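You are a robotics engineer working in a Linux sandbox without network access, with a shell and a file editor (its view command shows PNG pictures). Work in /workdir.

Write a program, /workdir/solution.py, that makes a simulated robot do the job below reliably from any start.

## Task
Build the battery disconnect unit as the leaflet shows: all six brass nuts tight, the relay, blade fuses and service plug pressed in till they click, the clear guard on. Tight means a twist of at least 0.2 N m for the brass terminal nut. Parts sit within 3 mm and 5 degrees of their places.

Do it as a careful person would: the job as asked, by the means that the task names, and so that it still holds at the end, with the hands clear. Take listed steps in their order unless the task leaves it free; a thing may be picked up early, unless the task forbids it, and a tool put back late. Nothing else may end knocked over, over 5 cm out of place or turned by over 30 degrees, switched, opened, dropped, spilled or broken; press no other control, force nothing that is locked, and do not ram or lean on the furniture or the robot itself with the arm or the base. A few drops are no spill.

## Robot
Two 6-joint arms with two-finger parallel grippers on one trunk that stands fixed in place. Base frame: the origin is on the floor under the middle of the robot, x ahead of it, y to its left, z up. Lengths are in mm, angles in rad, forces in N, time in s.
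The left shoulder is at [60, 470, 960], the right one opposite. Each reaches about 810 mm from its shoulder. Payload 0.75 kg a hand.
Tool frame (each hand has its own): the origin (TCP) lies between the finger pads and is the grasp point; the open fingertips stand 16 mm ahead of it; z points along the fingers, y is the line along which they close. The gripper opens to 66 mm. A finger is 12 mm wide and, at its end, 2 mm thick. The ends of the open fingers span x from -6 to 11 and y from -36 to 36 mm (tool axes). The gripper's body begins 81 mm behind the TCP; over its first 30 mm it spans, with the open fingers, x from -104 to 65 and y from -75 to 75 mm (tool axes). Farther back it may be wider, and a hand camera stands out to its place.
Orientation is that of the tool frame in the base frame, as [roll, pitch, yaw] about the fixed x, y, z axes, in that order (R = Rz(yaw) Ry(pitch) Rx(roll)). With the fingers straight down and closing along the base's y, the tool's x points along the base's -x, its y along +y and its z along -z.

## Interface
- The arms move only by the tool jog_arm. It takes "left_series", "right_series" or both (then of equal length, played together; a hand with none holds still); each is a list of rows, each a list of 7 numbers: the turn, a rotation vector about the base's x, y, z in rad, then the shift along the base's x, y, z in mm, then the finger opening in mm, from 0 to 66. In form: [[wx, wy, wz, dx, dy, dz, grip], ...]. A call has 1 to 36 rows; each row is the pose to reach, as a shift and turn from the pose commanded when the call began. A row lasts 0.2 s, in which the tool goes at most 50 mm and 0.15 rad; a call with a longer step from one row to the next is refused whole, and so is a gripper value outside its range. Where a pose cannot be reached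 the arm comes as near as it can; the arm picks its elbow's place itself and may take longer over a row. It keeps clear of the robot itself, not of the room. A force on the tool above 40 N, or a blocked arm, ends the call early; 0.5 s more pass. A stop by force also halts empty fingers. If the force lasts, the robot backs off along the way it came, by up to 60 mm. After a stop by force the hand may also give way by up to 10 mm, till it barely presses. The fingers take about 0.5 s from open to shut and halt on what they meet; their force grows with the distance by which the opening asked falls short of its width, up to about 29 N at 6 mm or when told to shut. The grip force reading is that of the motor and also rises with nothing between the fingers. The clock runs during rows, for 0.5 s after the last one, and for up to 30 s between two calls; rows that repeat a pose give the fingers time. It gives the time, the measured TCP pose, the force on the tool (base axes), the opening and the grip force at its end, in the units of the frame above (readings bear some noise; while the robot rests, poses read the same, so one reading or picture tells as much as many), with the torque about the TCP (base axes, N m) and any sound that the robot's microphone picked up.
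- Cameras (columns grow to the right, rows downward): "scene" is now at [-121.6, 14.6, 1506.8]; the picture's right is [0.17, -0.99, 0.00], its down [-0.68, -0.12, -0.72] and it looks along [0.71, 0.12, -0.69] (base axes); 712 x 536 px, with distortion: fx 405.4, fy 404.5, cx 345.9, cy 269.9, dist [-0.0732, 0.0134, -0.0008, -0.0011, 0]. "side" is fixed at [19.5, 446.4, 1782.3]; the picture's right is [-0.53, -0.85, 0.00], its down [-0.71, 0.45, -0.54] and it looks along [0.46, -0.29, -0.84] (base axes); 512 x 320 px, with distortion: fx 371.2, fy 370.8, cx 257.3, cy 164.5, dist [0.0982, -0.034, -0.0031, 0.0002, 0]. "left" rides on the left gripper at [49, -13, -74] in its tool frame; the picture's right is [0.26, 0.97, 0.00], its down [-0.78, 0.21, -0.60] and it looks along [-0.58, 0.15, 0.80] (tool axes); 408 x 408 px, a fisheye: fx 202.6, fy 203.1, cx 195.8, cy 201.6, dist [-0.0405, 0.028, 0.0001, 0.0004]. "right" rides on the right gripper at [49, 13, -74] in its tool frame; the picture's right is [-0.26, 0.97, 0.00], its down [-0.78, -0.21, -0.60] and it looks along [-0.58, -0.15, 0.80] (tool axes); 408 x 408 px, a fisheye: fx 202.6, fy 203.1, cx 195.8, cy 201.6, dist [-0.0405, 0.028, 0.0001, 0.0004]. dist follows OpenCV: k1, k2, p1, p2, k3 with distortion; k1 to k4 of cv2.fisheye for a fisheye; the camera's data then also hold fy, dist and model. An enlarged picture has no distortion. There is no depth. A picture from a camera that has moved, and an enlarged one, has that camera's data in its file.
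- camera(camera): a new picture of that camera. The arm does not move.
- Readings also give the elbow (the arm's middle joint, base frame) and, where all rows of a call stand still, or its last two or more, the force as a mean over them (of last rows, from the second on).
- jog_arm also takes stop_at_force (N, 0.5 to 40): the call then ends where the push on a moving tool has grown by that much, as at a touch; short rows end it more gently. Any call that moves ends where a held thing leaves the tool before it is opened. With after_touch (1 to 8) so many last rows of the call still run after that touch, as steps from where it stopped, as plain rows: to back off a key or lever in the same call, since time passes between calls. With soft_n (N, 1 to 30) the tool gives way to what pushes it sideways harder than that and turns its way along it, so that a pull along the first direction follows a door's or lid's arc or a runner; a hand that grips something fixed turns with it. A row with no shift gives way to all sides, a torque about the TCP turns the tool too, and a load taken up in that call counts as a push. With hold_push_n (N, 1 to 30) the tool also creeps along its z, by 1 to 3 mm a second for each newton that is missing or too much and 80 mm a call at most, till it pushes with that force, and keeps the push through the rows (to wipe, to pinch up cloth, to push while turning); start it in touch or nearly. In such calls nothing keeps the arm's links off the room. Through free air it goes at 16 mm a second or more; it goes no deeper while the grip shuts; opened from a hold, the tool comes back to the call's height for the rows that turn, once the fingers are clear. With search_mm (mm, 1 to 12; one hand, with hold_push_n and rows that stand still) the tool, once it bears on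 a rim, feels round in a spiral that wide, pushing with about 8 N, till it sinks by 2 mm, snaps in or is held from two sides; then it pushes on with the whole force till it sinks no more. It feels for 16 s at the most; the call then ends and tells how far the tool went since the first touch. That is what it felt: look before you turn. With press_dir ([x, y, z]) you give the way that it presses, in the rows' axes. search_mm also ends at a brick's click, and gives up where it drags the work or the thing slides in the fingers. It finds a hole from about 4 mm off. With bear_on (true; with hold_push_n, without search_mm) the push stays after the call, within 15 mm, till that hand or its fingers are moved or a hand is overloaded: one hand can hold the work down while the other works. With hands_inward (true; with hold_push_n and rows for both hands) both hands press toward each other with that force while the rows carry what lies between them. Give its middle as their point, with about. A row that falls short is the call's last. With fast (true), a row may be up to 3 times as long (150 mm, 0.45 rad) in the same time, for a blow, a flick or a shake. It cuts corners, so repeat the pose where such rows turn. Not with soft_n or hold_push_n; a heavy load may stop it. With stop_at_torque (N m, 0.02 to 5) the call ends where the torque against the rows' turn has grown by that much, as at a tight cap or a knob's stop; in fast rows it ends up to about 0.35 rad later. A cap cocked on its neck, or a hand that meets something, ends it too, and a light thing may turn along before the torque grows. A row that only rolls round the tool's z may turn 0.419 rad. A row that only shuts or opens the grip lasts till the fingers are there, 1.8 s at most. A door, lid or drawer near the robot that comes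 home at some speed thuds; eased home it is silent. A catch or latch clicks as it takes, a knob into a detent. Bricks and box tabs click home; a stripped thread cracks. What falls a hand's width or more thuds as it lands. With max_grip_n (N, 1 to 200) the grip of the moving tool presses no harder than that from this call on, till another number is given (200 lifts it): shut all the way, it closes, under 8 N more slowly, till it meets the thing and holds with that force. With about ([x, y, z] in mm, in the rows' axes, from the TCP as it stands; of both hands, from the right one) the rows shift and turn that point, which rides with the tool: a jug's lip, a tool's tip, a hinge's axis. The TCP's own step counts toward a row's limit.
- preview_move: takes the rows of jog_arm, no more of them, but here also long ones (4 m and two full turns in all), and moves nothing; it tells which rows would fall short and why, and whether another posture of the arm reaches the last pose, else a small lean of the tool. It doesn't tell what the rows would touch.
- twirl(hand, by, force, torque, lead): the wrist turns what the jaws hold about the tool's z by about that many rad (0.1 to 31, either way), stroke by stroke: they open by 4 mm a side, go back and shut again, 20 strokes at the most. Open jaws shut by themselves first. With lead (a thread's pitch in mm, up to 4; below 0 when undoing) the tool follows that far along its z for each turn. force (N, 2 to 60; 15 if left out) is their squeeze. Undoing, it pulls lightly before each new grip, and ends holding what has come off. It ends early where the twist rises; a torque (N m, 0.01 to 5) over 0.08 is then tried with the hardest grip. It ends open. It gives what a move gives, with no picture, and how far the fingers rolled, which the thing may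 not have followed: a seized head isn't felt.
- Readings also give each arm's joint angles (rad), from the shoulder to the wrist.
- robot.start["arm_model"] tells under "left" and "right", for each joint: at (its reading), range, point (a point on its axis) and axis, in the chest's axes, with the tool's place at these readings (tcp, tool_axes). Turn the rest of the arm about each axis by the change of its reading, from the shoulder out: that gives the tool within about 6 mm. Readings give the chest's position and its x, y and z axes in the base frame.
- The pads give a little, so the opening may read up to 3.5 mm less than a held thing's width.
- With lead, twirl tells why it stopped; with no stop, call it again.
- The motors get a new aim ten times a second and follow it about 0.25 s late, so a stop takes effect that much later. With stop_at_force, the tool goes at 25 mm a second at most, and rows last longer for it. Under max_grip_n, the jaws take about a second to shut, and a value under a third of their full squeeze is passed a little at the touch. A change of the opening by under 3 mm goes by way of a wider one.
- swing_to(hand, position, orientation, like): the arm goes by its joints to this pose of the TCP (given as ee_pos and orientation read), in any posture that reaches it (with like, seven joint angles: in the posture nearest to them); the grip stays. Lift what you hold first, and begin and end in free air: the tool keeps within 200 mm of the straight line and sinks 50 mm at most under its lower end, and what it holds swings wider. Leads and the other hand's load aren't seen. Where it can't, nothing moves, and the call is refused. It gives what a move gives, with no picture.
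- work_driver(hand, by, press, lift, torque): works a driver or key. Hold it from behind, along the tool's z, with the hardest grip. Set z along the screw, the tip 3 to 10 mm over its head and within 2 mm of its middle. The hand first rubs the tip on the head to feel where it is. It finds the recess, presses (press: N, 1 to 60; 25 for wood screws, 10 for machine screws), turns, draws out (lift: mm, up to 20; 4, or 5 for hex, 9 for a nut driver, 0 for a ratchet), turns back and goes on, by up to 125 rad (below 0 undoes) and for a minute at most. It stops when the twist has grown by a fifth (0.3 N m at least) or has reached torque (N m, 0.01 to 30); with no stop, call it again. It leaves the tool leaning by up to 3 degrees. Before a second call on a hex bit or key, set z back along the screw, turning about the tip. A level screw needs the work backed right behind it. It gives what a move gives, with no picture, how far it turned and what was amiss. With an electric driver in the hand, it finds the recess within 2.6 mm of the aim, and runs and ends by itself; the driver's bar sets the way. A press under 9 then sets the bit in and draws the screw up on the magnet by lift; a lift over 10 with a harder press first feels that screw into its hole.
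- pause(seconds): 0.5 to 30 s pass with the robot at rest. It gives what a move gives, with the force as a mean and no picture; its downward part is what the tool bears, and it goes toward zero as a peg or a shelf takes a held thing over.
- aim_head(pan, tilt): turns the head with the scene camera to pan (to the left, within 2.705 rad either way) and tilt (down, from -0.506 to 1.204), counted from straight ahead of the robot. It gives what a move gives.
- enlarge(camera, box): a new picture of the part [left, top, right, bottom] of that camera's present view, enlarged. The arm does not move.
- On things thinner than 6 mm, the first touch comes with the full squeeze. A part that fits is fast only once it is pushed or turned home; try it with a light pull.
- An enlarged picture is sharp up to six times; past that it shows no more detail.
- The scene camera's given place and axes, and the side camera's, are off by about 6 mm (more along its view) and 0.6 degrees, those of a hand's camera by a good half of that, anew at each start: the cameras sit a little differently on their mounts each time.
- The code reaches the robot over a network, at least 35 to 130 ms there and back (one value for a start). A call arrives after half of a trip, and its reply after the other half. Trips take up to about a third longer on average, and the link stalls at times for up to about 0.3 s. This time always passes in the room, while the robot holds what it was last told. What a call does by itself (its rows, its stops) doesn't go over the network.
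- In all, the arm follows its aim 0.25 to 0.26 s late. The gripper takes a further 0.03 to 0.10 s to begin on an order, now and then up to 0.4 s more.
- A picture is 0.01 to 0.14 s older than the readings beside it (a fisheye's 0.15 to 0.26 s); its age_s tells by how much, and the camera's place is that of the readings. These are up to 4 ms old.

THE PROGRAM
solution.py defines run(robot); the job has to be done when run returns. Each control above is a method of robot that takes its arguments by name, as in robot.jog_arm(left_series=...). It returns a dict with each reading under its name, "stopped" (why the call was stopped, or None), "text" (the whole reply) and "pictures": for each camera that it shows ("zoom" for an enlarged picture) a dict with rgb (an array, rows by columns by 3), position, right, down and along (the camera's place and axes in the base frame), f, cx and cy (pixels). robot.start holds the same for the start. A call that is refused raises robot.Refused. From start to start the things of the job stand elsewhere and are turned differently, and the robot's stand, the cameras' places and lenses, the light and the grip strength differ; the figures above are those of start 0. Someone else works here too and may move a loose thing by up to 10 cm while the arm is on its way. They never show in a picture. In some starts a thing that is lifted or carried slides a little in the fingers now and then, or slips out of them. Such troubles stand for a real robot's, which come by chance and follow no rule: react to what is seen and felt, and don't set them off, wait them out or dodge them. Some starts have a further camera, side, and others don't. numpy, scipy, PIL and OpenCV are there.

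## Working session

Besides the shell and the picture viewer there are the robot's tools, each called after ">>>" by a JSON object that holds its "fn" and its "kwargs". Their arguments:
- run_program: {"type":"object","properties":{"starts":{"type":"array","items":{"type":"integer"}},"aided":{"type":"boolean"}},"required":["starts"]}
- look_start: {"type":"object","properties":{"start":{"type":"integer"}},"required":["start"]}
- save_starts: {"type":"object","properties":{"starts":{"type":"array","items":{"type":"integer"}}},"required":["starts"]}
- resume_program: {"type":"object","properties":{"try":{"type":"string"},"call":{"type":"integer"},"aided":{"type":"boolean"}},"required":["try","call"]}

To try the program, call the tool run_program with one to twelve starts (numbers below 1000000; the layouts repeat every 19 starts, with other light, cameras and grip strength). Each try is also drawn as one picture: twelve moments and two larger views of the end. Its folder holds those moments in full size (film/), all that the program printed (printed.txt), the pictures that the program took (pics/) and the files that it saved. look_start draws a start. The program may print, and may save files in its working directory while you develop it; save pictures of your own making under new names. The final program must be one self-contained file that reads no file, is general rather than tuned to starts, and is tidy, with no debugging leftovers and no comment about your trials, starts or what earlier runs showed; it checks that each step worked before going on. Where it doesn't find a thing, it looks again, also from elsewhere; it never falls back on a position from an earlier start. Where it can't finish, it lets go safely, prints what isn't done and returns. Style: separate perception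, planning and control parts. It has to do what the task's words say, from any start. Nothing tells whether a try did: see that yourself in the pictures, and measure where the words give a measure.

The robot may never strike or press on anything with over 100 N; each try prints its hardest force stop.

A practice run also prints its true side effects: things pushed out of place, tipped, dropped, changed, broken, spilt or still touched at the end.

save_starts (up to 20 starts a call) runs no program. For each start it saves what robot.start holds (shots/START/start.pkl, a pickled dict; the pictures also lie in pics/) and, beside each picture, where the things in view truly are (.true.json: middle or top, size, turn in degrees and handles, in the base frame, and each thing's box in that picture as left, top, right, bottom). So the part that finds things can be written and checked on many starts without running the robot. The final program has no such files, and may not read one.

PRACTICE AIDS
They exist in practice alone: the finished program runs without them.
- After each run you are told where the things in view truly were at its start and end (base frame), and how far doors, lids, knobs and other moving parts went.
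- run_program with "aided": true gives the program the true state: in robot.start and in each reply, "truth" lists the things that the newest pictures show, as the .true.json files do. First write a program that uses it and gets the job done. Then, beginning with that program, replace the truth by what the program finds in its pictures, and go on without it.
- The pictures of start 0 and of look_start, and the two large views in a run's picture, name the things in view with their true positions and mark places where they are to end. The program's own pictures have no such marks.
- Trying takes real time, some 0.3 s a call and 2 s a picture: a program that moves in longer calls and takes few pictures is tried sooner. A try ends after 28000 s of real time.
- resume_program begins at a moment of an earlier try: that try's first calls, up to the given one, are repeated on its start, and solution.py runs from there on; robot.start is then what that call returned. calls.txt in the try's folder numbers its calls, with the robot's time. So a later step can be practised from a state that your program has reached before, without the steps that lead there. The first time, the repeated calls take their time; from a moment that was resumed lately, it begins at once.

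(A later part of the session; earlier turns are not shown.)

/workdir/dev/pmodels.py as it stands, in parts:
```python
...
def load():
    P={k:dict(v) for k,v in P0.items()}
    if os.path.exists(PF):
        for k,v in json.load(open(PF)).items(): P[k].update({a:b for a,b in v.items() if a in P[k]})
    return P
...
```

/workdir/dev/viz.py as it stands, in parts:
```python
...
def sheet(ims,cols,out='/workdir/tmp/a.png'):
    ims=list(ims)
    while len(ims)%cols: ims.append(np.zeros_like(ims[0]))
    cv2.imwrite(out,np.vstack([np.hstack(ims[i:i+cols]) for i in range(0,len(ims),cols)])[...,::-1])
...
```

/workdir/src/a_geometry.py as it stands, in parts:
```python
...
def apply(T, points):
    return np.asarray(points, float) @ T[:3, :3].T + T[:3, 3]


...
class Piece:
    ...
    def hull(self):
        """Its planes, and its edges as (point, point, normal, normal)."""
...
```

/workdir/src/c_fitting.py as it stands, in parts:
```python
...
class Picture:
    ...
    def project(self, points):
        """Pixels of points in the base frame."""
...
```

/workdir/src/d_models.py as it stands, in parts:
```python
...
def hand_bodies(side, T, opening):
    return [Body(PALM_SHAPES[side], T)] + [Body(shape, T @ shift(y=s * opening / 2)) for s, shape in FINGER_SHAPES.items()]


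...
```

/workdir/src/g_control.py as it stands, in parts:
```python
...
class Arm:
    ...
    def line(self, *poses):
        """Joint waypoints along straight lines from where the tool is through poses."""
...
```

```bash
cd /workdir; cat src/a_geometry.py src/b_kinematics.py
```

```text
import functools
import itertools
import math

import cv2
import numpy as np
from scipy.spatial import ConvexHull
from scipy.spatial.transform import Rotation

# ----------------------------------------------------------------------------
# Geometry (lengths in mm, angles in rad, poses as 4 x 4 matrices)
# ----------------------------------------------------------------------------

DEG = math.pi / 180
UP = np.array([0.0, 0.0, 1.0])


def rot_x(a):
    c, s = math.cos(a), math.sin(a)
    return np.array([[1, 0, 0], [0, c, -s], [0, s, c]])


def rot_y(a):
    c, s = math.cos(a), math.sin(a)
    return np.array([[c, 0, s], [0, 1, 0], [-s, 0, c]])


def rot_z(a):
    c, s = math.cos(a), math.sin(a)
    return np.array([[c, -s, 0], [s, c, 0], [0, 0, 1]])


def rot_exp(w):
    return cv2.Rodrigues(np.asarray(w, float))[0]


def rot_log(R):
    return Rotation.from_matrix(R).as_rotvec()


def norm(v):
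    return float(np.linalg.norm(v))


def unit(v):
    v = np.asarray(v, float)
    return v / np.maximum(np.linalg.norm(v, axis=-1, keepdims=True), 1e-12)


def wrap(a):
    return (a + math.pi) % (2 * math.pi) - math.pi


def make_pose(R=None, p=None):
    T = np.eye(4)
    if R is not None:
        T[:3, :3] = R
    if p is not None:
        T[:3, 3] = p
    return T


def shift(x=0.0, y=0.0, z=0.0):
    return make_pose(None, (x, y, z))


def inverse(T):
    return make_pose(T[:3, :3].T, -T[:3, :3].T @ T[:3, 3])


def apply(T, points):
    return np.asarray(points, float) @ T[:3, :3].T + T[:3, 3]


def nudge(T, step):
    """The pose shifted by step[:3] and turned about its own origin by step[3:] (base axes)."""
    return make_pose(rot_exp(step[3:]) @ T[:3, :3], T[:3, 3] + step[:3])


def difference(T, S):
    """The step that nudges S into T."""
    return np.r_[T[:3, 3] - S[:3, 3], rot_log(T[:3, :3] @ S[:3, :3].T)]


def blend(S, T, share):
    return nudge(S, difference(T, S) * share)


def turned_about(T, R, point):
    return make_pose(R @ T[:3, :3], R @ (T[:3, 3] - point) + point)


def rotation_between(a, b):
    axis = np.cross(a, b)
    if norm(axis) < 1e-9:
        return np.eye(3) if a @ b > 0 else rot_exp(unit(np.cross(a, (0.6, 0.7, 0.4))) * math.pi)
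    return rot_exp(unit(axis) * math.atan2(norm(axis), a @ b))


def levelled(R):
    """The rotation R, tipped till its steepest axis stands upright."""
    axis = R[:, np.abs(R[2]).argmax()]
    return rotation_between(axis * np.sign(axis[2]), UP) @ R


def yaw_of(T):
    return math.atan2(T[1, 0], T[0, 0])


def tilt_of(T):
    return math.acos(max(-1.0, min(1.0, T[2, 2])))


# ----------------------------------------------------------------------------
# Shapes: every thing is a set of convex pieces
# ----------------------------------------------------------------------------

COLOURS = {
    "bench": (140, 160, 178), "mat": (80, 90, 105), "black": (22, 24, 28), "slate": (66, 72, 86),
    "white": (195, 200, 210), "cream": (180, 182, 170), "steel": (120, 130, 155), "brass": (150, 130, 40),
    "copper": (135, 82, 50), "orange": (200, 95, 30), "red": (160, 25, 35), "yellow": (200, 185, 30),
    "green": (35, 135, 60), "blue": (35, 85, 180), "hole": (0, 0, 0), "finger": (20, 20, 22), "clear": (100, 120, 145),
}
MATERIAL = {name: i for i, name in enumerate(COLOURS)}
MOST_PLANES = 28


class Piece:
    """The convex hull of some points. A mark is a flat piece painted on a face that looks along 'face'."""

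    def __init__(self, points, material, face=None, edges=True):
        self.points = np.asarray(points, float)
        self.material = MATERIAL[material]
        self.face = None if face is None else np.asarray(face, float)
        self.has_edges = edges

    def moved(self, R=np.eye(3), p=(0, 0, 0)):
        self.points = self.points @ R.T + p
        self.face = None if self.face is None else R @ self.face
        return self

    def hull(self):
        """Its planes, and its edges as (point, point, normal, normal)."""
        if self.face is not None:
            n = len(self.points)
            planes = self._planes(ConvexHull(np.vstack([self.points + 0.05 * self.face, self.points - 0.05 * self.face])))[0]
            return planes, [(i, (i + 1) % n, self.face, self.face) for i in range(n)]
        hull = ConvexHull(self.points)
        planes, index = self._planes(hull)
        edges = []
        for k, (simplex, neighbours) in enumerate(zip(hull.simplices, hull.neighbors)):
            for j, other in enumerate(neighbours):
                if index[k] < index[other]:
                    edges.append((simplex[j - 1], simplex[j - 2], planes[index[k], :3], planes[index[other], :3]))
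        return planes, edges

    @staticmethod
    def _planes(hull):
        same = np.abs(hull.equations[:, None] - hull.equations[None]).max(-1) < 1e-5
        first, index = np.unique(same.argmax(1), return_inverse=True)
        return hull.equations[first], index


def box(x, y, z, material, radius=0.0, edges=True):
    """A box between the given bounds, its edges rounded by radius."""
    low, high = np.array([x, y, z], float).T
    signs = np.array(list(itertools.product((-1, 1), repeat=3)))
    middle, half = (low + high) / 2, (high - low) / 2
    if not radius:
        return Piece(middle + signs * half, material, edges=edges)
    cuts = 0.586 * radius * (1 - np.eye(3))
    return Piece(np.vstack([middle + signs * (half - cut) for cut in cuts]), material, edges=edges)


def span(middle, size):
    return middle - size / 2, middle + size / 2


def ring(x, y, z, diameter, sides):
    a = np.arange(sides) * 2 * math.pi / sides
    r = diameter / 2 * (1 if sides == 12 else 1 + (math.pi / sides) ** 2 / 3)
    return np.c_[x + r * np.cos(a), y + r * np.sin(a), np.full(sides, z)]


def drum(x, y, z, diameter, material, top_diameter=None, sides=24):
    """An upright cylinder or cone."""
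    return Piece(np.vstack([ring(x, y, z[0], diameter, sides), ring(x, y, z[1], top_diameter or diameter, sides)]), material)


def disc(x, y, z, diameter, material, facing=1):
    return Piece(ring(x, y, z, diameter, 16), material, face=UP * facing)


def patch(x, y, z, material, facing=1):
    return Piece([(x[0], y[0], z), (x[1], y[0], z), (x[1], y[1], z), (x[0], y[1], z)], material, face=UP * facing)


class Shape:
    """Convex pieces in one frame, prepared for casting rays, finding edges and measuring gaps."""

    def __init__(self, pieces):
        self.pieces = pieces
        self.points = np.vstack([p.points for p in pieces])
        self.material = np.array([p.material for p in pieces])
        self.solid = np.array([p.face is None for p in pieces])
        self.opaque = self.material != MATERIAL["clear"]
        self.low = np.array([p.points.min(0) for p in pieces]) - 0.06
        self.high = np.array([p.points.max(0) for p in pieces]) + 0.06
        self.bounds = np.array([self.low.min(0), self.high.max(0)])
        self.middle = self.bounds.mean(0)
        self.hull = self.points[ConvexHull(self.points).vertices]
        self.radius = float(np.linalg.norm(self.points - self.middle, axis=1).max())
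        self.planes = np.zeros((len(pieces), MOST_PLANES, 4), np.float32)
        ends, normals, owners, first = [], [], [], 0
        for k, piece in enumerate(pieces):
            planes, edges = piece.hull()
            self.planes[k] = planes[np.arange(MOST_PLANES) % len(planes)]
            for i, j, a, b in edges if piece.has_edges else ():
                ends.append((first + i, first + j))
                normals.append((a, b))
                owners.append(k)
            first += len(piece.points)
        ends, owners = np.array(ends, int).reshape(-1, 2), np.array(owners, int)
        # Where two pieces of one material share an edge there is a seam, and nothing to see.
        keys = np.c_[np.round(self.points[ends].sum(1), 2), self.material[owners]]
        _, key, repeats = np.unique(keys, axis=0, return_inverse=True, return_counts=True)
        single = repeats[key.ravel()] == 1
        self.edge_ends, self.edge_owner = ends[single], owners[single]
        self.edge_normals = np.array(normals, float).reshape(-1, 2, 3)[single]
        self.edge_sharp = ((self.edge_normals[:, 0] * self.edge_normals[:, 1]).sum(1) < 0.55) | ~self.solid[self.edge_owner]

    def cast(self, origin, directions):
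        """For each ray: how far it goes to the first piece (inf for none), and that piece."""
        far, which = np.full(len(directions), np.inf, np.float32), np.zeros(len(directions), np.int16)
        to_middle = (self.middle - origin).astype(directions.dtype)
        along = directions @ to_middle
        near = np.flatnonzero((to_middle @ to_middle - along ** 2 < self.radius ** 2) & (along > -self.radius))
        for first in range(0, len(near), 3000):
            some = near[first:first + 3000]
            ray, t, piece = self._hits(origin, directions[some].astype(np.float32))
            far[some[ray]], which[some[ray]] = t, piece
        return far, which

    def _hits(self, origin, d):
        """Each meeting of a ray and a piece, the farthest first."""
        enter, leave = np.float32(0), np.float32(np.inf)
        for axis in range(3):
            scale = 1 / np.where(np.abs(d[:, axis, None]) < 1e-9, np.float32(1e-9), d[:, axis, None])
            a = scale * (self.low[:, axis] - origin[axis]).astype(np.float32)
            b = scale * (self.high[:, axis] - origin[axis]).astype(np.float32)
            enter, leave = np.maximum(enter, np.minimum(a, b)), np.minimum(leave, np.maximum(a, b))
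        ray, piece = np.nonzero((enter <= leave) & self.opaque)
        slope = np.einsum("npk,nk->np", self.planes[piece, :, :3], d[ray])
        slope[np.abs(slope) < 1e-9] = 1e-9
        t = -(self.planes[:, :, :3] @ origin + self.planes[:, :, 3]).astype(np.float32)[piece] / slope
        enter = np.where(slope < 0, t, 0).max(1)
        hit = np.flatnonzero(enter < np.where(slope > 0, t, np.inf).min(1))
        hit = hit[np.argsort(-enter[hit])]
        return ray[hit], enter[hit], piece[hit]

    def cloud(self):
        """Points along the edges of the solid pieces."""
        spacing, points = 2.5 if self.radius < 190 else 12.0, []
        for piece in itertools.compress(self.pieces, self.solid):
            for i, j, _, _ in piece.hull()[1]:
                a, b = piece.points[[i, j]]
                points.append(np.linspace(a, b, int(norm(b - a) / spacing) + 2))
        points = np.vstack([self.hull] + points)
        return points[np.unique(np.floor(points / (0.8 * spacing)), axis=0, return_index=True)[1]]

    def gap(self, points, limit):
        """How far each point lies outside the solid pieces (below 0 inside), up to limit."""
        result = np.full(len(points), float(limit))
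        near = np.flatnonzero(((points > self.bounds[0] - limit) & (points < self.bounds[1] + limit)).all(1))
        if len(near):
            p, pieces = points[near], np.flatnonzero(self.solid)
            inside = ((p[:, None] > self.low[pieces] - limit) & (p[:, None] < self.high[pieces] + limit)).all(2)
            point, piece = np.nonzero(inside)
            planes = self.planes[pieces[piece]]
            np.minimum.at(result, near[point], (np.einsum("npk,nk->np", planes[..., :3], p[point]) + planes[..., 3]).max(1))
        return result


class Frame:
    """A pose that is being estimated, with what is believed of it beforehand."""

    def __init__(self, pose):
        self.pose = pose.copy()
        self.belief = self.weight = self.covariance = None

    def expect(self, shift_mm, turn_rad, pose=None, axes=np.eye(3)):
        """Believe that it lies at this pose (its present one if left out), give or take so much along and about these axes."""
        self.belief, both = (self.pose if pose is None else pose).copy(), np.kron(np.eye(2), axes)
        self.weight = both @ np.diag(1 / np.r_[np.broadcast_to(shift_mm, 3), np.broadcast_to(turn_rad, 3)] ** 2) @ both.T
        return self


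class Body(Frame):
    """A shape at a pose."""

    def __init__(self, shape, pose):
        super().__init__(pose)
        self.shape = shape

    def cast(self, origin, directions):
        R = self.pose[:3, :3]
        return self.shape.cast((origin - self.pose[:3, 3]) @ R, directions @ R.astype(directions.dtype))

    def gap(self, points, limit):
        return self.shape.gap((points - self.pose[:3, 3]) @ self.pose[:3, :3], limit)

    def middle(self):
        return apply(self.pose, self.shape.middle)

    def corners(self):
        return apply(self.pose, self.shape.hull)

    def gap_to(self, other, limit):
        """The gap between two bodies, up to limit."""
        T = inverse(other.pose) @ self.pose
        for a, b, S in ((self, other, T), (other, self, inverse(T))):
            corners = apply(S, a.shape.hull)
            if (corners.min(0) > b.shape.bounds[1] + limit).any() or (corners.max(0) < b.shape.bounds[0] - limit).any():
                return limit
        return min(other.shape.gap(apply(T, self.shape.cloud), limit).min(), self.shape.gap(apply(inverse(T), other.shape.cloud), limit).min())


def cast_rays(bodies, origin, directions):
    """For each ray: the distance to the first thing, its material, and that thing's index (-1 for none)."""
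    far = np.full(len(directions), np.inf)
    material, index = np.full(len(directions), MATERIAL["bench"]), np.full(len(directions), -1)
    for k, body in enumerate(bodies):
        t, piece = body.cast(origin, directions)
        nearer = t < far
        far[nearer], material[nearer], index[nearer] = t[nearer], body.shape.material[piece[nearer]], k
    return far, material, index
from a_geometry import *  # build: drop

# ----------------------------------------------------------------------------
# Kinematics
# ----------------------------------------------------------------------------

SIDES = ("left", "right")
UPPER_ARM, ELBOW_OFFSET, FOREARM, WRIST_TO_TOOL = 300.0, 59.55, 300.0, 199.75
JOINT_RANGE = np.array([[-3.05, 3.05], [-1.81, 1.2217], [0.035, 3.1], [-3.05, 3.05], [-1.83, 2.199], [-3.054, 3.054]])


class Chain:
    """An arm's six joints: waist, shoulder, elbow, forearm roll, wrist pitch, wrist roll."""

    def __init__(self, side):
        self.sign = 1 if side == "right" else -1
        self.shoulder = np.array([60.0, -470.0 * self.sign, 960.0])

    def links(self, q):
        """The poses of the upper arm (at the shoulder), the forearm (at the wrist) and the tool."""
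        upper = rot_z(self.sign * q[0]) @ rot_y(q[1])
        fore = upper @ rot_y(q[2]) @ rot_z(self.sign * q[3])
        tool = fore @ rot_y(q[4]) @ rot_z(self.sign * q[5])
        wrist = self.shoulder + upper @ (ELBOW_OFFSET, 0, UPPER_ARM) + FOREARM * fore[:, 2]
        return make_pose(upper, self.shoulder), make_pose(fore, wrist), make_pose(tool, wrist + WRIST_TO_TOOL * tool[:, 2])

    def pose(self, q):
        return self.links(q)[2]

    def jacobian(self, q):
        upper, fore, tool = self.links(q)
        elbow, wrist = apply(upper, (ELBOW_OFFSET, 0, UPPER_ARM)), fore[:3, 3]
        axes = np.array([self.sign * UP, upper[:3, 1], upper[:3, 1], self.sign * fore[:3, 2], fore[:3, 1], self.sign * tool[:3, 2]])
        pivots = np.array([self.shoulder, self.shoulder, elbow, wrist, wrist, wrist])
        return np.vstack([np.cross(axes, tool[:3, 3] - pivots).T, axes.T])

    def solve(self, poses):
        """The joint angles (elbow up, wrist bent forward) for one pose or an array of poses."""
        R = poses[..., :3, :3]
        x, y, z = np.moveaxis(poses[..., :3, 3] - WRIST_TO_TOOL * R[..., 2] - self.shoulder, -1, 0)
        waist, out = np.arctan2(y, x), np.hypot(x, y)
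        upper, kink = math.hypot(UPPER_ARM, ELBOW_OFFSET), math.atan2(ELBOW_OFFSET, UPPER_ARM)
        reach = np.clip(np.hypot(out, z), 50.0, upper + FOREARM)
        bend = np.arccos(np.clip((reach ** 2 - upper ** 2 - FOREARM ** 2) / (2 * upper * FOREARM), -1, 1))
        shoulder = np.arctan2(out, z) - np.arctan2(FOREARM * np.sin(bend), upper + FOREARM * np.cos(bend)) - kink
        slope = (shoulder + bend + kink)[..., None]
        outward = np.cos(waist)[..., None] * R[..., 0, :] + np.sin(waist)[..., None] * R[..., 1, :]
        across = np.cos(waist)[..., None] * R[..., 1, :] - np.sin(waist)[..., None] * R[..., 0, :]
        under = np.cos(slope) * outward - np.sin(slope) * R[..., 2, :]
        along = np.sin(slope) * outward + np.cos(slope) * R[..., 2, :]
        return np.stack([self.sign * waist, shoulder, bend + kink, self.sign * np.arctan2(across[..., 2], under[..., 2]),
                         np.arccos(np.clip(along[..., 2], -1, 1)), self.sign * np.arctan2(along[..., 1], -along[..., 0])], -1)


def joint_slack(q):
    """How far (rad) postures are from the joints' limits, a stretched elbow and a straight wrist; below 0 they are of no use."""
    low = np.array([-2.0, -1.2, 0.55, -2.2, 0.22, JOINT_RANGE[5, 0] + 0.03])
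    high = np.array([2.0, JOINT_RANGE[1, 1] - 0.025, 2.7, 2.2, JOINT_RANGE[4, 1] - 0.04, JOINT_RANGE[5, 1] - 0.03])
    return np.minimum(q - low, high - q).min(-1)


def tool_axes(tilt, heading, yaw):
    """A tool that points down, its x along yaw, then is tilted so that the fingers point toward heading."""
    return rot_exp(tilt * np.array([math.sin(heading), -math.cos(heading), 0])) @ rot_z(yaw) @ rot_x(math.pi)


class Calibration:
    """What the readings of one arm leave out: offsets of its joints, of its foot and of its camera on the hand."""

    SPREAD = np.r_[np.array([1.2, 0.6, 0.5, 2.5, 1.5, 3.0]) * DEG, [8.0] * 3, [0.7 * DEG] * 3, [2.0] * 3, [0.3 * DEG] * 3]
    SCATTER = np.r_[[0.3] * 3, [0.07 * DEG] * 3]

    def __init__(self, chain, camera):
        """camera: the camera's stated pose in the tool frame."""
        self.chain, self.camera = chain, camera
        self.offsets = np.zeros(18)
        self.covariance = np.diag(self.SPREAD ** 2)
        self.sightings = []

    def foot(self, offsets=None):
        step = (self.offsets if offsets is None else offsets)[6:12]
        return nudge(shift(*self.chain.shoulder), step) @ shift(*-self.chain.shoulder)

    def links(self, q):
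        foot = self.foot()
        return [foot @ link for link in self.chain.links(q + self.offsets[:6])]

    def pose(self, q):
        """Where the tool truly is at the joint readings q."""
        return self.links(q)[2]

    def solve(self, poses):
        """The joint readings at which the tool truly is at these poses."""
        return self.chain.solve(inverse(self.foot()) @ poses) - self.offsets[:6]

    def mount(self):
        """The camera's true pose in the tool frame."""
        return nudge(self.camera, self.offsets[12:])

    def _eye(self, q, offsets):
        return self.foot(offsets) @ self.chain.pose(q + offsets[:6]) @ nudge(self.camera, offsets[12:])

    def _slopes(self, q):
        eye = self._eye(q, self.offsets)
        steps = np.diag(self.SPREAD * 1e-3)
        return eye, np.array([difference(self._eye(q, self.offsets + step), eye) for step in steps]).T / np.diag(steps)

    def doubt(self, q):
        """The covariance of the camera's pose at the joint readings q."""
        J = self._slopes(q)[1]
        return J @ self.covariance @ J.T + np.diag(self.SCATTER ** 2)

    def learn(self, q, eye, covariance):
        """Takes in that the camera was seen to be at the pose eye. Sightings that disagree with the rest count little."""
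        self.sightings.append((q, eye, np.linalg.inv(covariance + np.diag(self.SCATTER ** 2))))
        for doubting in (False, False, True, True, True):
            H = np.diag(1 / self.SPREAD ** 2)
            b = -H @ self.offsets
            for angles, seen, weight in self.sightings:
                expected, J = self._slopes(angles)
                miss = difference(seen, expected)
                weight = weight / (1 + doubting * (miss @ weight @ miss) / 15)
                H, b = H + J.T @ weight @ J, b + J.T @ weight @ miss
            self.covariance = np.linalg.inv(H)
            self.offsets = self.offsets + self.covariance @ b

    def misses(self):
        return np.array([difference(seen, self._eye(q, self.offsets)) for q, seen, _ in self.sightings])
```

```bash
cd /workdir; cat src/f_world.py; cat dev/rig.py; cat dev/viz.py | head -60
```

```text
from e_search import *  # build: drop

# ----------------------------------------------------------------------------
# Perception: what stands where on the bench
# ----------------------------------------------------------------------------
# The bench's frame lies midway between the two mats: x to the right, y to the back.

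USUAL_BENCH_Z = 740.0
TRAY_X = (-305.0, 305.0)
BENCH_X, BENCH_Y = (-610.0, 600.0), (-214.0, 350.0)
LEAFLET = Shape([box((-214, 214), (166, 330), (0, 330), "white", edges=False)])
TUB = Shape([box((595, 900), (60, 400), (0, 130), "white", edges=False)])


def stitched(tiles, wide):
    """One picture out of enlarged parts of the picture wide, each brought to its brightness."""
    f = float(np.median([t["f"] for t in tiles]))
    corners = np.array([(np.array([(0, 0), t["rgb"].shape[1::-1]]) - (t["cx"], t["cy"])) * f / t["f"] for t in tiles])
    low, size = corners[:, 0].min(0), (corners[:, 1].max(0) - corners[:, 0].min(0)).astype(int)
    rgb, whole = np.zeros((size[1], size[0], 3), np.uint8), Picture(wide)
    for tile in tiles:
        part = Picture(tile)
        grid = np.stack(np.meshgrid(*(np.linspace(10, n - 10, 30) for n in part.size)), -1)
        there = whole.project(part.pose[:3, 3] + 1000 * part.rays(grid)).reshape(grid.shape)
        gain = np.median((whole.sample(there) + 1) / (part.sample(grid, 4) + 1), (0, 1))
        scale = f / tile["f"]
        warp = np.c_[np.eye(2) * scale, -low - 0.5 - part.centre * scale]
        cv2.warpAffine(np.clip(part.rgb * gain, 1, 255).astype(np.uint8), warp, tuple(size), dst=rgb,
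                       flags=cv2.INTER_CUBIC, borderMode=cv2.BORDER_TRANSPARENT)
    return dict(tiles[0], rgb=rgb, f=f, fy=f * tiles[0].get("fy", tiles[0]["f"]) / tiles[0]["f"], cx=-low[0], cy=-low[1])


class World:
    """The bench and the things on it."""

    def __init__(self):
        self.bench_z = USUAL_BENCH_Z
        self.head = self.bench = self.chassis = None
        self.trays, self.furniture, self.things = [], [], []

    def bodies(self, without=()):
        return [b for b in [self.chassis, *self.trays, *self.things] if b is not None and b not in without]

    def move_chassis(self, pose):
        for thing in self.things:
            if thing.place:
                thing.pose = pose @ inverse(self.chassis.pose) @ thing.pose
        self.chassis.pose = pose

    def of_kind(self, kind):
        return [thing for thing in self.things if thing.kind is kind]

    def ground(self, points):
        """The height of the bench, a mat or the chassis' plate under each point."""
        z = np.full(points.shape[:-1], self.bench_z)
        for body, height in [(tray, MAT) for tray in self.trays] + [(self.chassis, FLOOR)] * (self.chassis is not None):
            local = apply(inverse(body.pose), points)[..., :2]
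            z[(np.abs(local) < body.shape.bounds[1, :2]).all(-1)] = self.bench_z + height
        return z

    def on_bench(self, points, margin=0.0):
        x, y = np.moveaxis(apply(inverse(self.bench), points)[..., :2], -1, 0)
        return (x > BENCH_X[0] + margin) & (x < BENCH_X[1] - margin) & (y > BENCH_Y[0] + margin) & (y < BENCH_Y[1] - margin)

    def lowered(self, shape, T, ray):
        """The pose slid along ray till the shape rests on the ground."""
        points = apply(T, shape.points)
        return shift(*ray * (points[:, 2] - self.ground(points)).min() / max(-ray[2], 0.2)) @ T

    def lay_out(self, picture):
        """Finds the chassis and the mats in the head's picture, and corrects the camera's pose so that they lie level."""
        self.head, colouring = picture.frame, Colouring(picture, self.bench_z)
        x, y, _ = np.moveaxis(colouring.level(self.bench_z, 4), -1, 0)
        logs = colouring.logs[::4, ::4][(x > 380) & (x < 650) & (np.abs(y) < 560) & colouring.valid[::4, ::4]]
        light = logs.mean(1)
        colouring.balance(np.median(logs[(light > np.percentile(light, 78)) & (light < np.percentile(light, 92))], 0))
        self.bench = self._find_mats(colouring)
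        self.trays = [Thing(kind, self.bench @ shift(x)) for kind, x in zip(TRAYS, TRAY_X)]
        found = self.candidates(colouring, CHASSIS)
        if not found:
            return None
        self.chassis = found[0][1].expect((3, 3, 25), (1.0 * DEG, 1.0 * DEG, 2 * DEG))
        Fit([(picture, self.chassis)], [self.chassis], [self.chassis], 1500).run((4, 2, 1), search=True)
        seen = self.chassis.pose
        level = make_pose(rot_z(yaw_of(seen)), seen[:3, 3])
        picture.frame.pose = level @ inverse(seen) @ picture.frame.pose
        self.chassis.pose, self.bench_z = level, level[2, 3]
        self.bench = self._find_mats(colouring)
        for tray, x in zip(self.trays, TRAY_X):
            tray.pose = self.bench @ shift(x)
            Fit([(picture, tray)], [tray.expect((5, 5, 0.5), (1e-3, 1e-3, 1.5 * DEG))], self.bodies(), 800).run((6, 3, 2), search=True)
        bodies = [body.expect((2, 2, 0.02), (1e-5, 1e-5, DEG), make_pose(rot_z(yaw_of(body.pose)), [*body.pose[:2, 3], self.bench_z]))
                  for body in self.bodies()]
        Fit([(picture, body) for body in bodies], [picture.frame.expect(2, 0.2 * DEG)] + bodies, bodies, 2000).run((2, 1))
        left, right = (tray.pose[:3, 3] for tray in self.trays)
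        self.bench = make_pose(rot_z(math.atan2(*(right - left)[1::-1])), (left + right) / 2)
        self.furniture = [Body(shape, self.bench) for shape in (LEAFLET, TUB)]
        return self.chassis

    def _find_mats(self, colouring):
        """The bench's frame: where two dark rectangles lie in light surroundings."""
        cell, best = 4.0, (-np.inf, None)
        u, v = np.meshgrid(np.arange(-470, 471, cell), np.arange(-190, 191, cell))
        beyond = np.maximum(np.abs(np.abs(u) - TRAY_X[1]) - 140, np.abs(v) - 165)
        kernel = (((beyond < 0) & (beyond > -20)) * 1.0 - ((beyond > 0) & (beyond < 20))).astype(np.float32)
        dark = np.clip(-colouring.light / 0.4, 0, 1) * 2 - 1
        dark = (dark * colouring.valid * (colouring.saturation < 0.12)).astype(np.float32)
        x, y = np.meshgrid(np.arange(-720, 721, cell), np.arange(-400, 401, cell))
        for yaw in np.arange(-110, -69, 2) * DEG:
            T = make_pose(rot_z(yaw), (530, 0, self.bench_z))
            cells = colouring.picture.project(apply(T, np.stack([x, y, np.full_like(x, MAT)], -1))) / colouring.stride
            match = cv2.matchTemplate(cv2.remap(dark, cells.astype(np.float32), None, cv2.INTER_LINEAR), kernel, cv2.TM_CCORR)
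            row, column = np.unravel_index(match.argmax(), match.shape)
            if match.max() > best[0]:
                best = match.max(), T @ shift(x[row, column] - u[0, 0], y[row, column] - v[0, 0])
        return best[1]

    def coloured(self, picture, others):
        """The picture's colouring, balanced where the bench or a mat should show, with what others account for set aside."""
        colouring = Colouring(picture, self.bench_z)
        some = np.s_[::5, ::5]
        ground, logs = colouring.level(self.bench_z, 5).reshape(-1, 3), colouring.logs[some].reshape(-1, 3)
        eye = picture.pose[:3, 3]
        _, material, index = cast_rays(self.bodies() + self.furniture + others, eye, unit(ground - eye))
        mat = material == MATERIAL["mat"]
        plain = (mat | (index < 0) & self.on_bench(ground, 10)) & colouring.valid[some].ravel()
        logs = (logs + 0.5 * mat[:, None])[plain] if plain.sum() > 20 else logs
        colouring.balance(np.median(logs, 0) + np.percentile(logs.mean(1), 60) - np.median(logs.mean(1)))
        for body in others:
            colouring.claim(body)
        return colouring

    def candidates(self, colouring, kind, others=(), near=None):
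        """Likely things of a kind in the picture, as (merit, thing), the best first. near: (point, distance) to which the search keeps."""
        lifted = colouring.level(self.bench_z + MAT + kind.plain.middle[2], 4)
        x, y = np.moveaxis(apply(inverse(self.bench), lifted)[..., :2], -1, 0)
        allowed = self.on_bench(lifted, -15) & ((np.abs(x) > 214) | (y < 165))
        if near:
            allowed &= np.linalg.norm((lifted - near[0])[..., :2], axis=-1) < near[1]
        allowed = cv2.resize(allowed.astype(np.uint8), colouring.valid.shape[::-1], interpolation=cv2.INTER_NEAREST) > 0
        found = []
        for seed in colouring.seeds(kind, allowed, 4 if near else 2 * kind.count + 8):
            search = self.search_at(colouring, kind, seed)
            guesses = [T for T, mean in search.run(2 if kind.level else 4) if mean > 0.2 or kind is CHASSIS]
            if guesses:
                found.append(self.best_of(kind, guesses, [colouring.picture], list(others), search))
        return sorted(found, key=lambda f: -f[0])

    def search_at(self, colouring, kind, pixel):
        floor_z = self.bench_z if kind is CHASSIS else float(self.ground(colouring.picture.on_level(pixel, self.bench_z + 15))[0])
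        return Search(colouring, kind, pixel, floor_z)

    def best_of(self, kind, guesses, pictures, others, search=None):
        """Fits each guess, the best one's look-alikes, and the nearest poses of rest. Gives the merit of the best, and it as a thing."""
        judge = functools.partial(self._judge, kind, pictures, others, search)
        tried = [judge(T) for T in guesses]
        _, merit, best = max(tried, key=lambda t: t[0])
        if merit > 0.08 and not kind.level:
            tried += [judge(T) for T in kind.look_alikes(best.pose)]
            for _, _, thing in sorted(tried, key=lambda t: -t[0])[:2]:
                R = thing.pose[:3, :3]
                axis = R[:, np.abs(R[2]).argmax()]
                if abs(axis[2]) > math.cos(28 * DEG):
                    tried.append(judge(turned_about(thing.pose, rotation_between(axis * np.sign(axis[2]), UP), thing.middle()), True))
        return max(tried, key=lambda t: t[0])[1:]

    def _judge(self, kind, pictures, others, search, start, resting=False):
        """Fits a guess to the pictures' edges. Gives its rank among other guesses, its merit, and the thing."""
        thing, fit, by_hand = Thing(kind, start), None, norm(pictures[-1].pose[:3, 3] - start[:3, 3]) < 450
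        tilt, yaw = (2 * DEG, 3 * DEG) if kind.level else (1.5 * DEG if resting else 10 * DEG, 10 * DEG)
        for searching, steps in ((True, (1.8, 0.9) if kind.level or by_hand else (0.9,)), (False, (0.6, 0.25) if by_hand else (0.9, 0.3))):
            ray = unit(thing.middle() - self.head.pose[:3, 3])
            if kind is not CHASSIS and not by_hand:
                thing.pose = self.lowered(kind.shape, thing.pose, ray)
            thing.expect(4, (tilt, tilt, yaw), make_pose(start[:3, :3], thing.pose[:3, 3]) if resting else None)
            thing.weight[:3, :3] -= np.outer(ray, ray) * (1 / 4 ** 2 - 1 / 10 ** 2) * (kind is CHASSIS or by_hand)
            fit = Fit([(picture, thing) for picture in pictures], [thing], others + [thing], 250).run(steps, searching, thing.middle())
        quality = np.mean([share for share, count in (fit.quality(picture=picture) for picture in pictures) if count > 10] or [0])
        mean, area = search.mean_evidence(thing.pose) if search else (0.6, 1)
        merit = quality * max(mean, 0) * self._plausible(thing)
        odds = (1.1 if resting else 1) * (0.85 if thing.pose[2, 2] < -0.5 and kind is not MAIN_FUSE else 1)
        thing.debug = quality, mean, fit  # build: drop
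        return quality * merit * area ** 0.5 * odds, merit, thing

    def _plausible(self, thing):
        """Near 1 round the kit; less toward the back of the bench, and for a thing that would stick in the leaflet."""
        x, y, _ = apply(inverse(self.bench), thing.corners()).T
        sunk = max(0, (y - LEAFLET.bounds[0, 1] - 8)[np.abs(x) < 205].max(initial=0)) * (thing.kind is not GUARD)
        return math.exp(-0.5 * (max(0, y.mean() - 230) / 70) ** 2 - 0.5 * (sunk / 8) ** 2)

    def find(self, picture, kinds, others=(), near=None):
        """Seeks the things of these kinds that are missing, and adds those that it finds."""
        known = self.bodies() + list(others)
        colouring = self.coloured(picture, known)
        for least in (0.3, 0.2, 0.12):
            missing = [kind for kind in kinds if len(self.of_kind(kind)) < kind.count]
            found = [c for kind in missing for c in self.candidates(colouring, kind, known, near) if c[0] > least]
            for merit, thing in sorted(found, key=lambda c: -c[0] * c[1].shape.radius ** 0.5):
                covered = colouring.covered(Body(thing.kind.plain, thing.pose))
                if len(self.of_kind(thing.kind)) < thing.kind.count and colouring.claimed[covered].mean() < 0.4:
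                    self.things.append(thing)
                    known.append(thing)
                    colouring.claim(thing)
                    thing.round = least  # build: drop
"""helpers for experiments with the real modules"""
import sys,pickle,time,os,glob,io
sys.path[:0]=['/workdir/dev','/workdir/src','/workdir/tmp']
try:
    from k_job import *
except ModuleNotFoundError:
    from j_skills import *
from viz import overlay,label,sheet,plot
np.set_printoptions(precision=2,suppress=True,linewidth=200)
K=np.r_[1,1,1,57.3,57.3,57.3]
def things(r):
    t=r['truth']; return t['things'] if isinstance(t,dict) else t
def _named():
    N={}
    for k in [CHASSIS,*TRAYS,*PARTS]: N['kind '+k.name]=k; N['shape '+k.name]=k.shape
    for p in [*BARS,*NUTS,PLATE,*SMALL_PARTS,COVER,SERVICE]: N['place '+p.name]=p
    N['leaflet']=LEAFLET; N['tub']=TUB
    return N
class _P(pickle.Pickler):
    def persistent_id(self,o): return self.ids.get(id(o))
class _U(pickle.Unpickler):
    def persistent_load(self,n): return self.named[n]
def checkpoint(w,tag):
    for t in w.world.things+[w.world.chassis]: t.debug=None
    w.eyes.last=None
    N=_named(); N['robot']=w.link.robot; N['holds']=w.planner.holds
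    with open(f'ck_{w.link.calls:04d}_{tag}.pkl','wb') as f:
        p=_P(f); p.ids={id(v):k for k,v in N.items() if v is not None}; p.dump(w)
def restore(robot,path):
    w=_restore(robot,path)
    for a in w.arms: a.way=np.where(a.way>0,1.,-1.)
    w.link.__dict__.setdefault("sounds",[])
    return w
def _restore(robot,path):
    path=sorted(glob.glob(path if path[0]=='/' else '/workdir/runs/'+path))[-1]
    with open(path,'rb') as f:
        u=_U(f); u.named=_named(); u.named['robot']=robot; u.named['holds']=functools.cache(Holds); w=u.load()
    if robot is not None and 'left_ee_pos' in robot.start:
        d=max(norm(np.array(robot.start[s+'_ee_pos'])-w.link.readings[s+'_ee_pos']) for s in SIDES)
        if d>0.3: print('RESTORE differs',d)
    return w
_n=[0]
def show(fit,tag,size=360,bodies=None):
    """saves the overlays of a fit"""
    ims=[]
    for pic in dict.fromkeys(p for p,b in fit.pairs):
        bs=[b for p,b in fit.pairs if p is pic]
        ims.append(label(overlay(pic,bs,fit.scene(pic),size,'all',most=500),tag+' '+' '.join('%.2f/%d'%fit.quality(b,pic) for b in bs[:3])))
    _n[0]+=1; cv2.imwrite(f'f{_n[0]:03d}_{tag.split()[0]}.jpg',np.hstack(ims)[...,::-1])
def snap(pics,tag,size=400):
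    ims=[label(cv2.resize(p.rgb,(int(size*p.size[0]/p.size[1]),size),interpolation=cv2.INTER_AREA),tag) for p in pics]
    _n[0]+=1; cv2.imwrite(f'f{_n[0]:03d}_{tag.split()[0]}.jpg',np.hstack(ims)[...,::-1])
def log_move(arm,batch,options,reply):
    with open('moves.pkl','ab') as f:
        pickle.dump(dict(side=arm.side,before=arm.command,rows=np.array([q for q,o in batch]),q=arm.joints(),way=arm.way.copy(),held=arm.held[0].kind.name if arm.held else None,
            force=arm.force(),torque=reply[arm.side+'_ft_torque'],stopped=reply['stopped'],options=options,clock=reply['clock'],call=arm.link.calls,tag=getattr(arm,'tag',None)),f)
def moves(path):
    out=[]
    with open(path,'rb') as f:
        try:
            while 1: out.append(pickle.load(f))
        except EOFError: return out
def fetch(w,thing,place):
    W=w.world
    for _ in range(6):
        t0=time.process_time()
        cost,move=w.planner.next_move(thing,[W.chassis.pose@place.pose],place.depth)
        print('cost %.1f'%cost,move.arm.side,move.final,'tilt %.0f %.0f'%(180-tilt_of(thing.pose@move.hold)/DEG,180-tilt_of(move.goal@move.hold)/DEG),'%.1fs'%(time.process_time()-t0))
        if w.take(thing,move):
            if move.final: return move.arm,inverse(W.chassis.pose)@move.goal
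            w.set_down(move.arm,move.goal)
import sys; sys.path.insert(0,'/workdir/src')
from c_fitting import *
def overlay(pic,bodies,scene,size=450,box_=None,gamma=0.75,pad=1.15,most=1500):
    E=[Edges(pic,b,scene,1,most) for b in bodies]; E=[e for e in E if e.count]
    if box_ is None:
        if E:
            px=np.vstack([e.pixels for e in E]); c=(px.min(0)+px.max(0))/2; h=(px.max(0)-px.min(0)).max()/2*pad+4
        else: c=pic.project(bodies[0].middle()); h=80
    elif box_=='all': c=pic.size/2; h=pic.size.max()/2
    else: c=np.array(box_[:2],float); h=box_[2]
    s=size/(2*h); o=c-h
    im=cv2.warpAffine(pic.rgb,np.array([[s,0,-o[0]*s],[0,s,-o[1]*s]]),(size,size),flags=cv2.INTER_CUBIC)
    im=(255*(im/255.)**gamma).astype(np.uint8)
    for e in E:
        miss,fit=e.match(e.moved(),2.0)
        for p,f in zip((e.pixels-o)*s,fit):
            cv2.circle(im,(int(p[0]*16),int(p[1]*16)),12,(0,255,0) if f>0.25 else (255,0,255),-1,cv2.LINE_AA,4)
    return im
def label(im,t):
    for i,l in enumerate(t.split('\n')): cv2.putText(im,l,(3,14+14*i),0,0.45,(0,0,0),3); cv2.putText(im,l,(3,14+14*i),0,0.45,(255,255,0),1)
    return im
def sheet(ims,cols,out='/workdir/tmp/a.png'):
    ims=list(ims)
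    while len(ims)%cols: ims.append(np.zeros_like(ims[0]))
    cv2.imwrite(out,np.vstack([np.hstack(ims[i:i+cols]) for i in range(0,len(ims),cols)])[...,::-1])
def plot(x,y,c=None,title='',w=260,h=220):
    x,y=np.asarray(x,float),np.asarray(y,float); im=np.full((h,w,3),255,np.uint8)
    X=30+(x-x.min())/(np.ptp(x)+1e-9)*(w-40); Y=h-15-(y-y.min())/(np.ptp(y)+1e-9)*(h-35)
    for i,(u,v) in enumerate(zip(X,Y)): cv2.circle(im,(int(u),int(v)),2,(0,0,0) if c is None else c[i],-1)
    for t,p in ((f'{y.max():.3g}',(0,24)),(f'{y.min():.3g}',(0,h-15)),(f'{x.min():.3g}',(28,h-2)),(f'{x.max():.3g}',(w-35,h-2)),(title,(50,10))): cv2.putText(im,t,p,0,0.35,(0,0,0),1)
    return im
```

```bash
cd /workdir
cat > tmp/h1.py <<'E'
from rig import *
out=pickle.load(open('runs/027_start4/hand.pkl','rb'))
ims=[]
for pic,T,wd in out:
    size=520
    s=size/pic.size.max(); im=cv2.resize(pic.rgb,None,fx=s,fy=s,interpolation=cv2.INTER_CUBIC); im=(255*(im/255.)**0.55).astype(np.uint8)
    im=np.pad(im,((0,size-im.shape[0]),(0,size-im.shape[1]),(0,0)))
    for b,c in zip(hand_bodies('right',T,wd),((255,255,0),(0,255,0),(0,255,255))):
        for p in b.shape.pieces:
            for i,j,_,_ in p.hull()[1]:
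                a=pic.project(apply(b.pose,p.points[[i,j]]))*s
                cv2.line(im,tuple((a[0]*16).astype(int)),tuple((a[1]*16).astype(int)),c,1,cv2.LINE_AA,4)
    ims.append(im)
sheet(ims,2 if len(ims)<5 else 3); print(len(ims))
E
./py tmp/h1.py
```

```text
5
```

View /workdir/tmp/a.png

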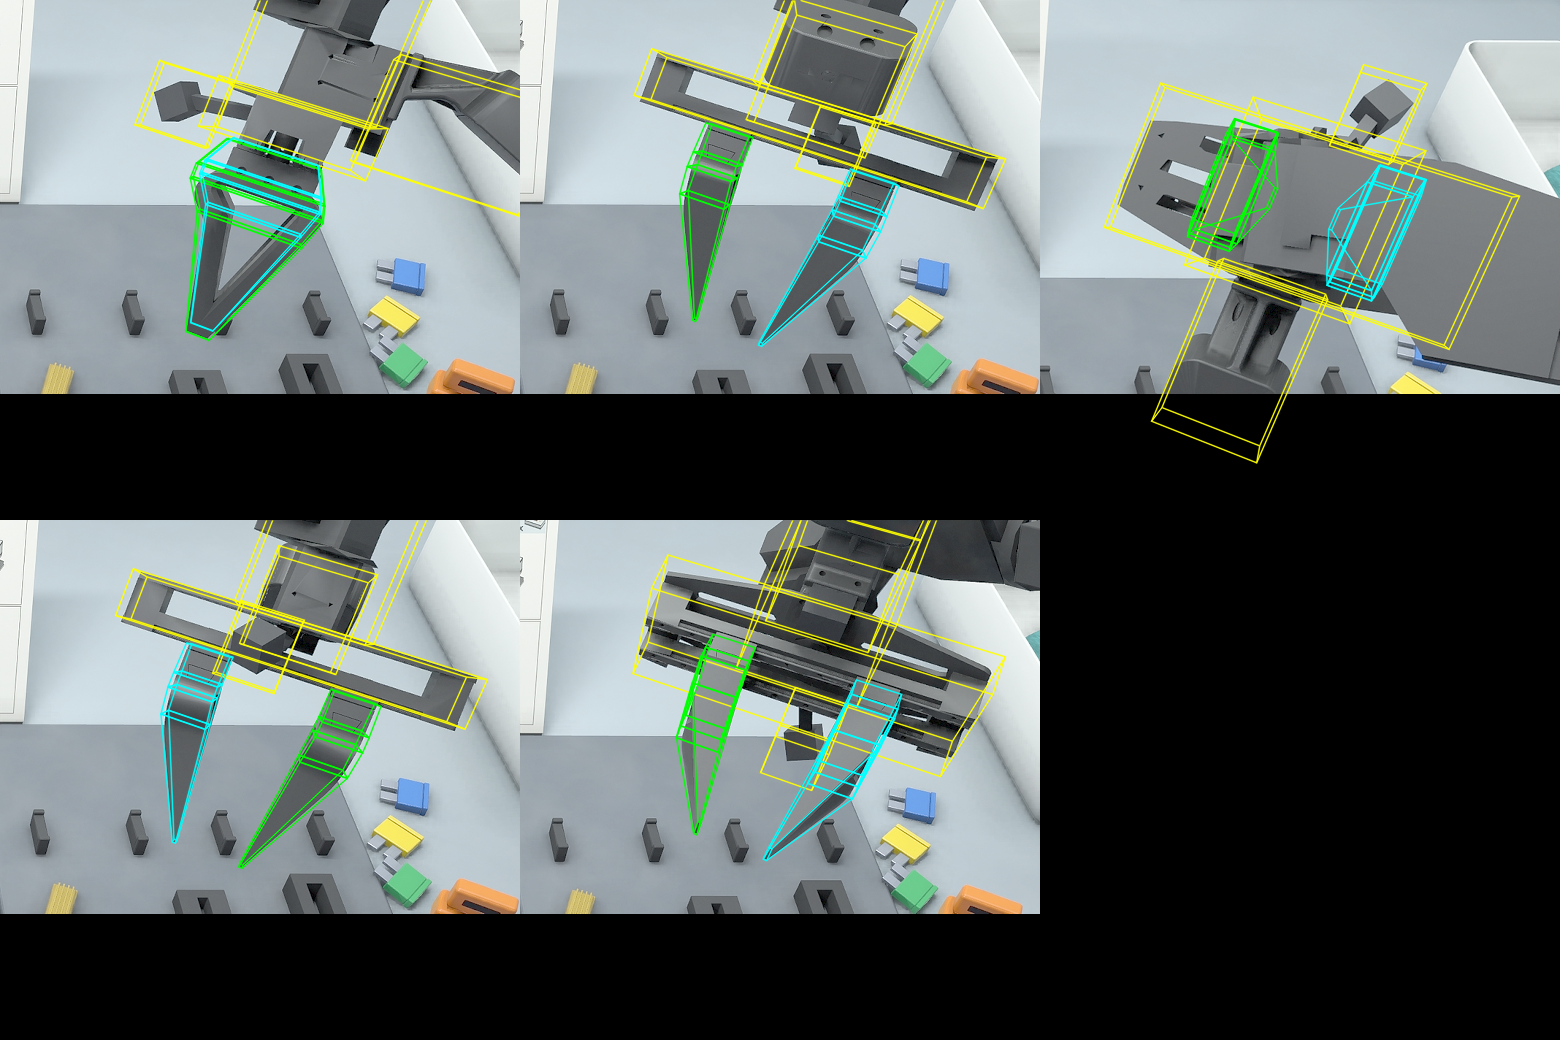

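```bash
cd /workdir; grep -n "\.cloud\|gap_to\|\.gap(" src/[a-h]*.py | cut -c1-170; mkdir -p old; cp -r src old/src_027; cat tmp/t18.py | head -40; ./py - <<'E'
from rig import *
d=pickle.load(open('tmp/det4.pkl','rb')); print(type(d), d.keys() if isinstance(d,dict) else [type(x) for x in d]); 
for k,v in d.items(): print(k, type(v), v[0] if isinstance(v,list) else '')
E
```

```text
src/a_geometry.py:311:        return self.shape.gap((points - self.pose[:3, 3]) @ self.pose[:3, :3], limit)
src/a_geometry.py:319:    def gap_to(self, other, limit):
src/a_geometry.py:326:        return min(other.shape.gap(apply(T, self.shape.cloud), limit).min(), self.shape.gap(apply(inverse(T), other.shape.cloud), limit).min())
src/h_sight.py:78:        points = apply(body.pose, body.shape.cloud[::len(body.shape.cloud) // 60 + 1]) if points is None else points
from rig import *
import glob
NAME={'contactor':CONTACTOR,'main fuse':MAIN_FUSE,'current sensor':SENSOR,'barrier plate':BARRIER,'precharge resistor':RESISTOR,'clear touch guard':GUARD,'brass terminal nut':NUT,'precharge relay':RELAY,'yellow blade fuse':BLADE_FUSES[0]}
out={}
for s in map(int,sys.argv[1:]):
    z,th=pickle.load(open(sorted(glob.glob(f'runs/*_start{s}/scene.pkl'))[-1],'rb')); pic=Picture(z); w=World(); t=time.time()
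    w.lay_out(pic); w.find(pic,PARTS)
    c=[t for t in th if 'chassis' in t['name']][0]; A=make_pose(rot_z(c['yaw']*DEG),[*c['centre'][:2],740])@inverse(w.chassis.pose)
    bad=[]
    for x in th:
        if x['name'] in NAME:
            d=[(norm(apply(A,b.middle())-x['centre']),tilt_of(b.pose)/DEG) for b in w.of_kind(NAME[x['name']])]
            d=min(d) if d else (999,0)
            if d[0]>7 or (abs(d[1]-x['tilt'])>8 and x['name']!='main fuse'): bad.append(f"{x['name']}@{x['centre'][:2]} t{x['tilt']} d{d[0]:.0f} t{d[1]:.0f}")
    print(s,round(time.time()-t),'missing',[k.name for k in PARTS if len(w.of_kind(k))<k.count],bad)
    ims=[label(overlay(pic,[b],w.bodies(),200),f'{s} {b.kind.name[:9]} {b.round}\nq {b.debug[0]:.2f} m {b.debug[1]:.2f} t {tilt_of(b.pose)/DEG:.0f}') for b in sorted(w.things,key=lambda b:PARTS.index(b.kind))]
    pickle.dump(dict(ims=ims,things=[(b.kind.name,b.pose) for b in sorted(w.things,key=lambda b:PARTS.index(b.kind))],head=pic.frame.pose,chassis=w.chassis.pose,trays=[t.pose for t in w.trays],bench=w.bench,bench_z=w.bench_z),open(f'tmp/det{s}.pkl','wb'))
<class 'dict'> dict_keys(['ims', 'things', 'head', 'chassis', 'trays', 'bench', 'bench_z'])
ims <class 'list'> [[[236 239 232]
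  [237 240 232]
  [236 239 232]
  ...
  [255 255 254]
  [253 255 249]
  [255 255 242]]

 [[236 239 231]
  [235 239 231]
  [236 239 232]
  ...
  [254 255 244]
  [253 255 238]
  [255 255 241]]

 [[236 239 232]
  [236 239 232]
  [236 239 232]
  ...
  [255 255 239]
  [255 255 240]
  [255 255 245]]

 ...

 [[132 143 149]
  [ 87  97 103]
  [ 68  78  85]
  ...
  [104 115 124]
  [114 124 132]
  [116 125 133]]

 [[133 146 152]
  [101 110 118]
  [ 65  75  82]
  ...
  [108 119 131]
  [114 124 132]
  [115 124 132]]

 [[134 148 153]
  [111 122 127]
  [ 64  75  81]
  ...
  [125 136 147]
  [107 117 125]
  [117 126 134]]]
things <class 'list'> ('contactor', array([[   0.  ,   -1.  ,   -0.01,  594.42],
       [   1.  ,    0.  ,    0.01, -259.12],
       [  -0.01,   -0.01,    1.  ,  736.74],
       [   0.  ,    0.  ,    0.  ,    1.  ]]))
head <class 'numpy.ndarray'> 
chassis <class 'numpy.ndarray'> 
trays <class 'list'> [[  0.     1.    -0.   476.54]
 [ -1.     0.    -0.   282.79]
 [ -0.     0.     1.   729.18]
 [  0.     0.     0.     1.  ]]
bench <class 'numpy.ndarray'> 
bench_z <class 'numpy.float64'> 
```

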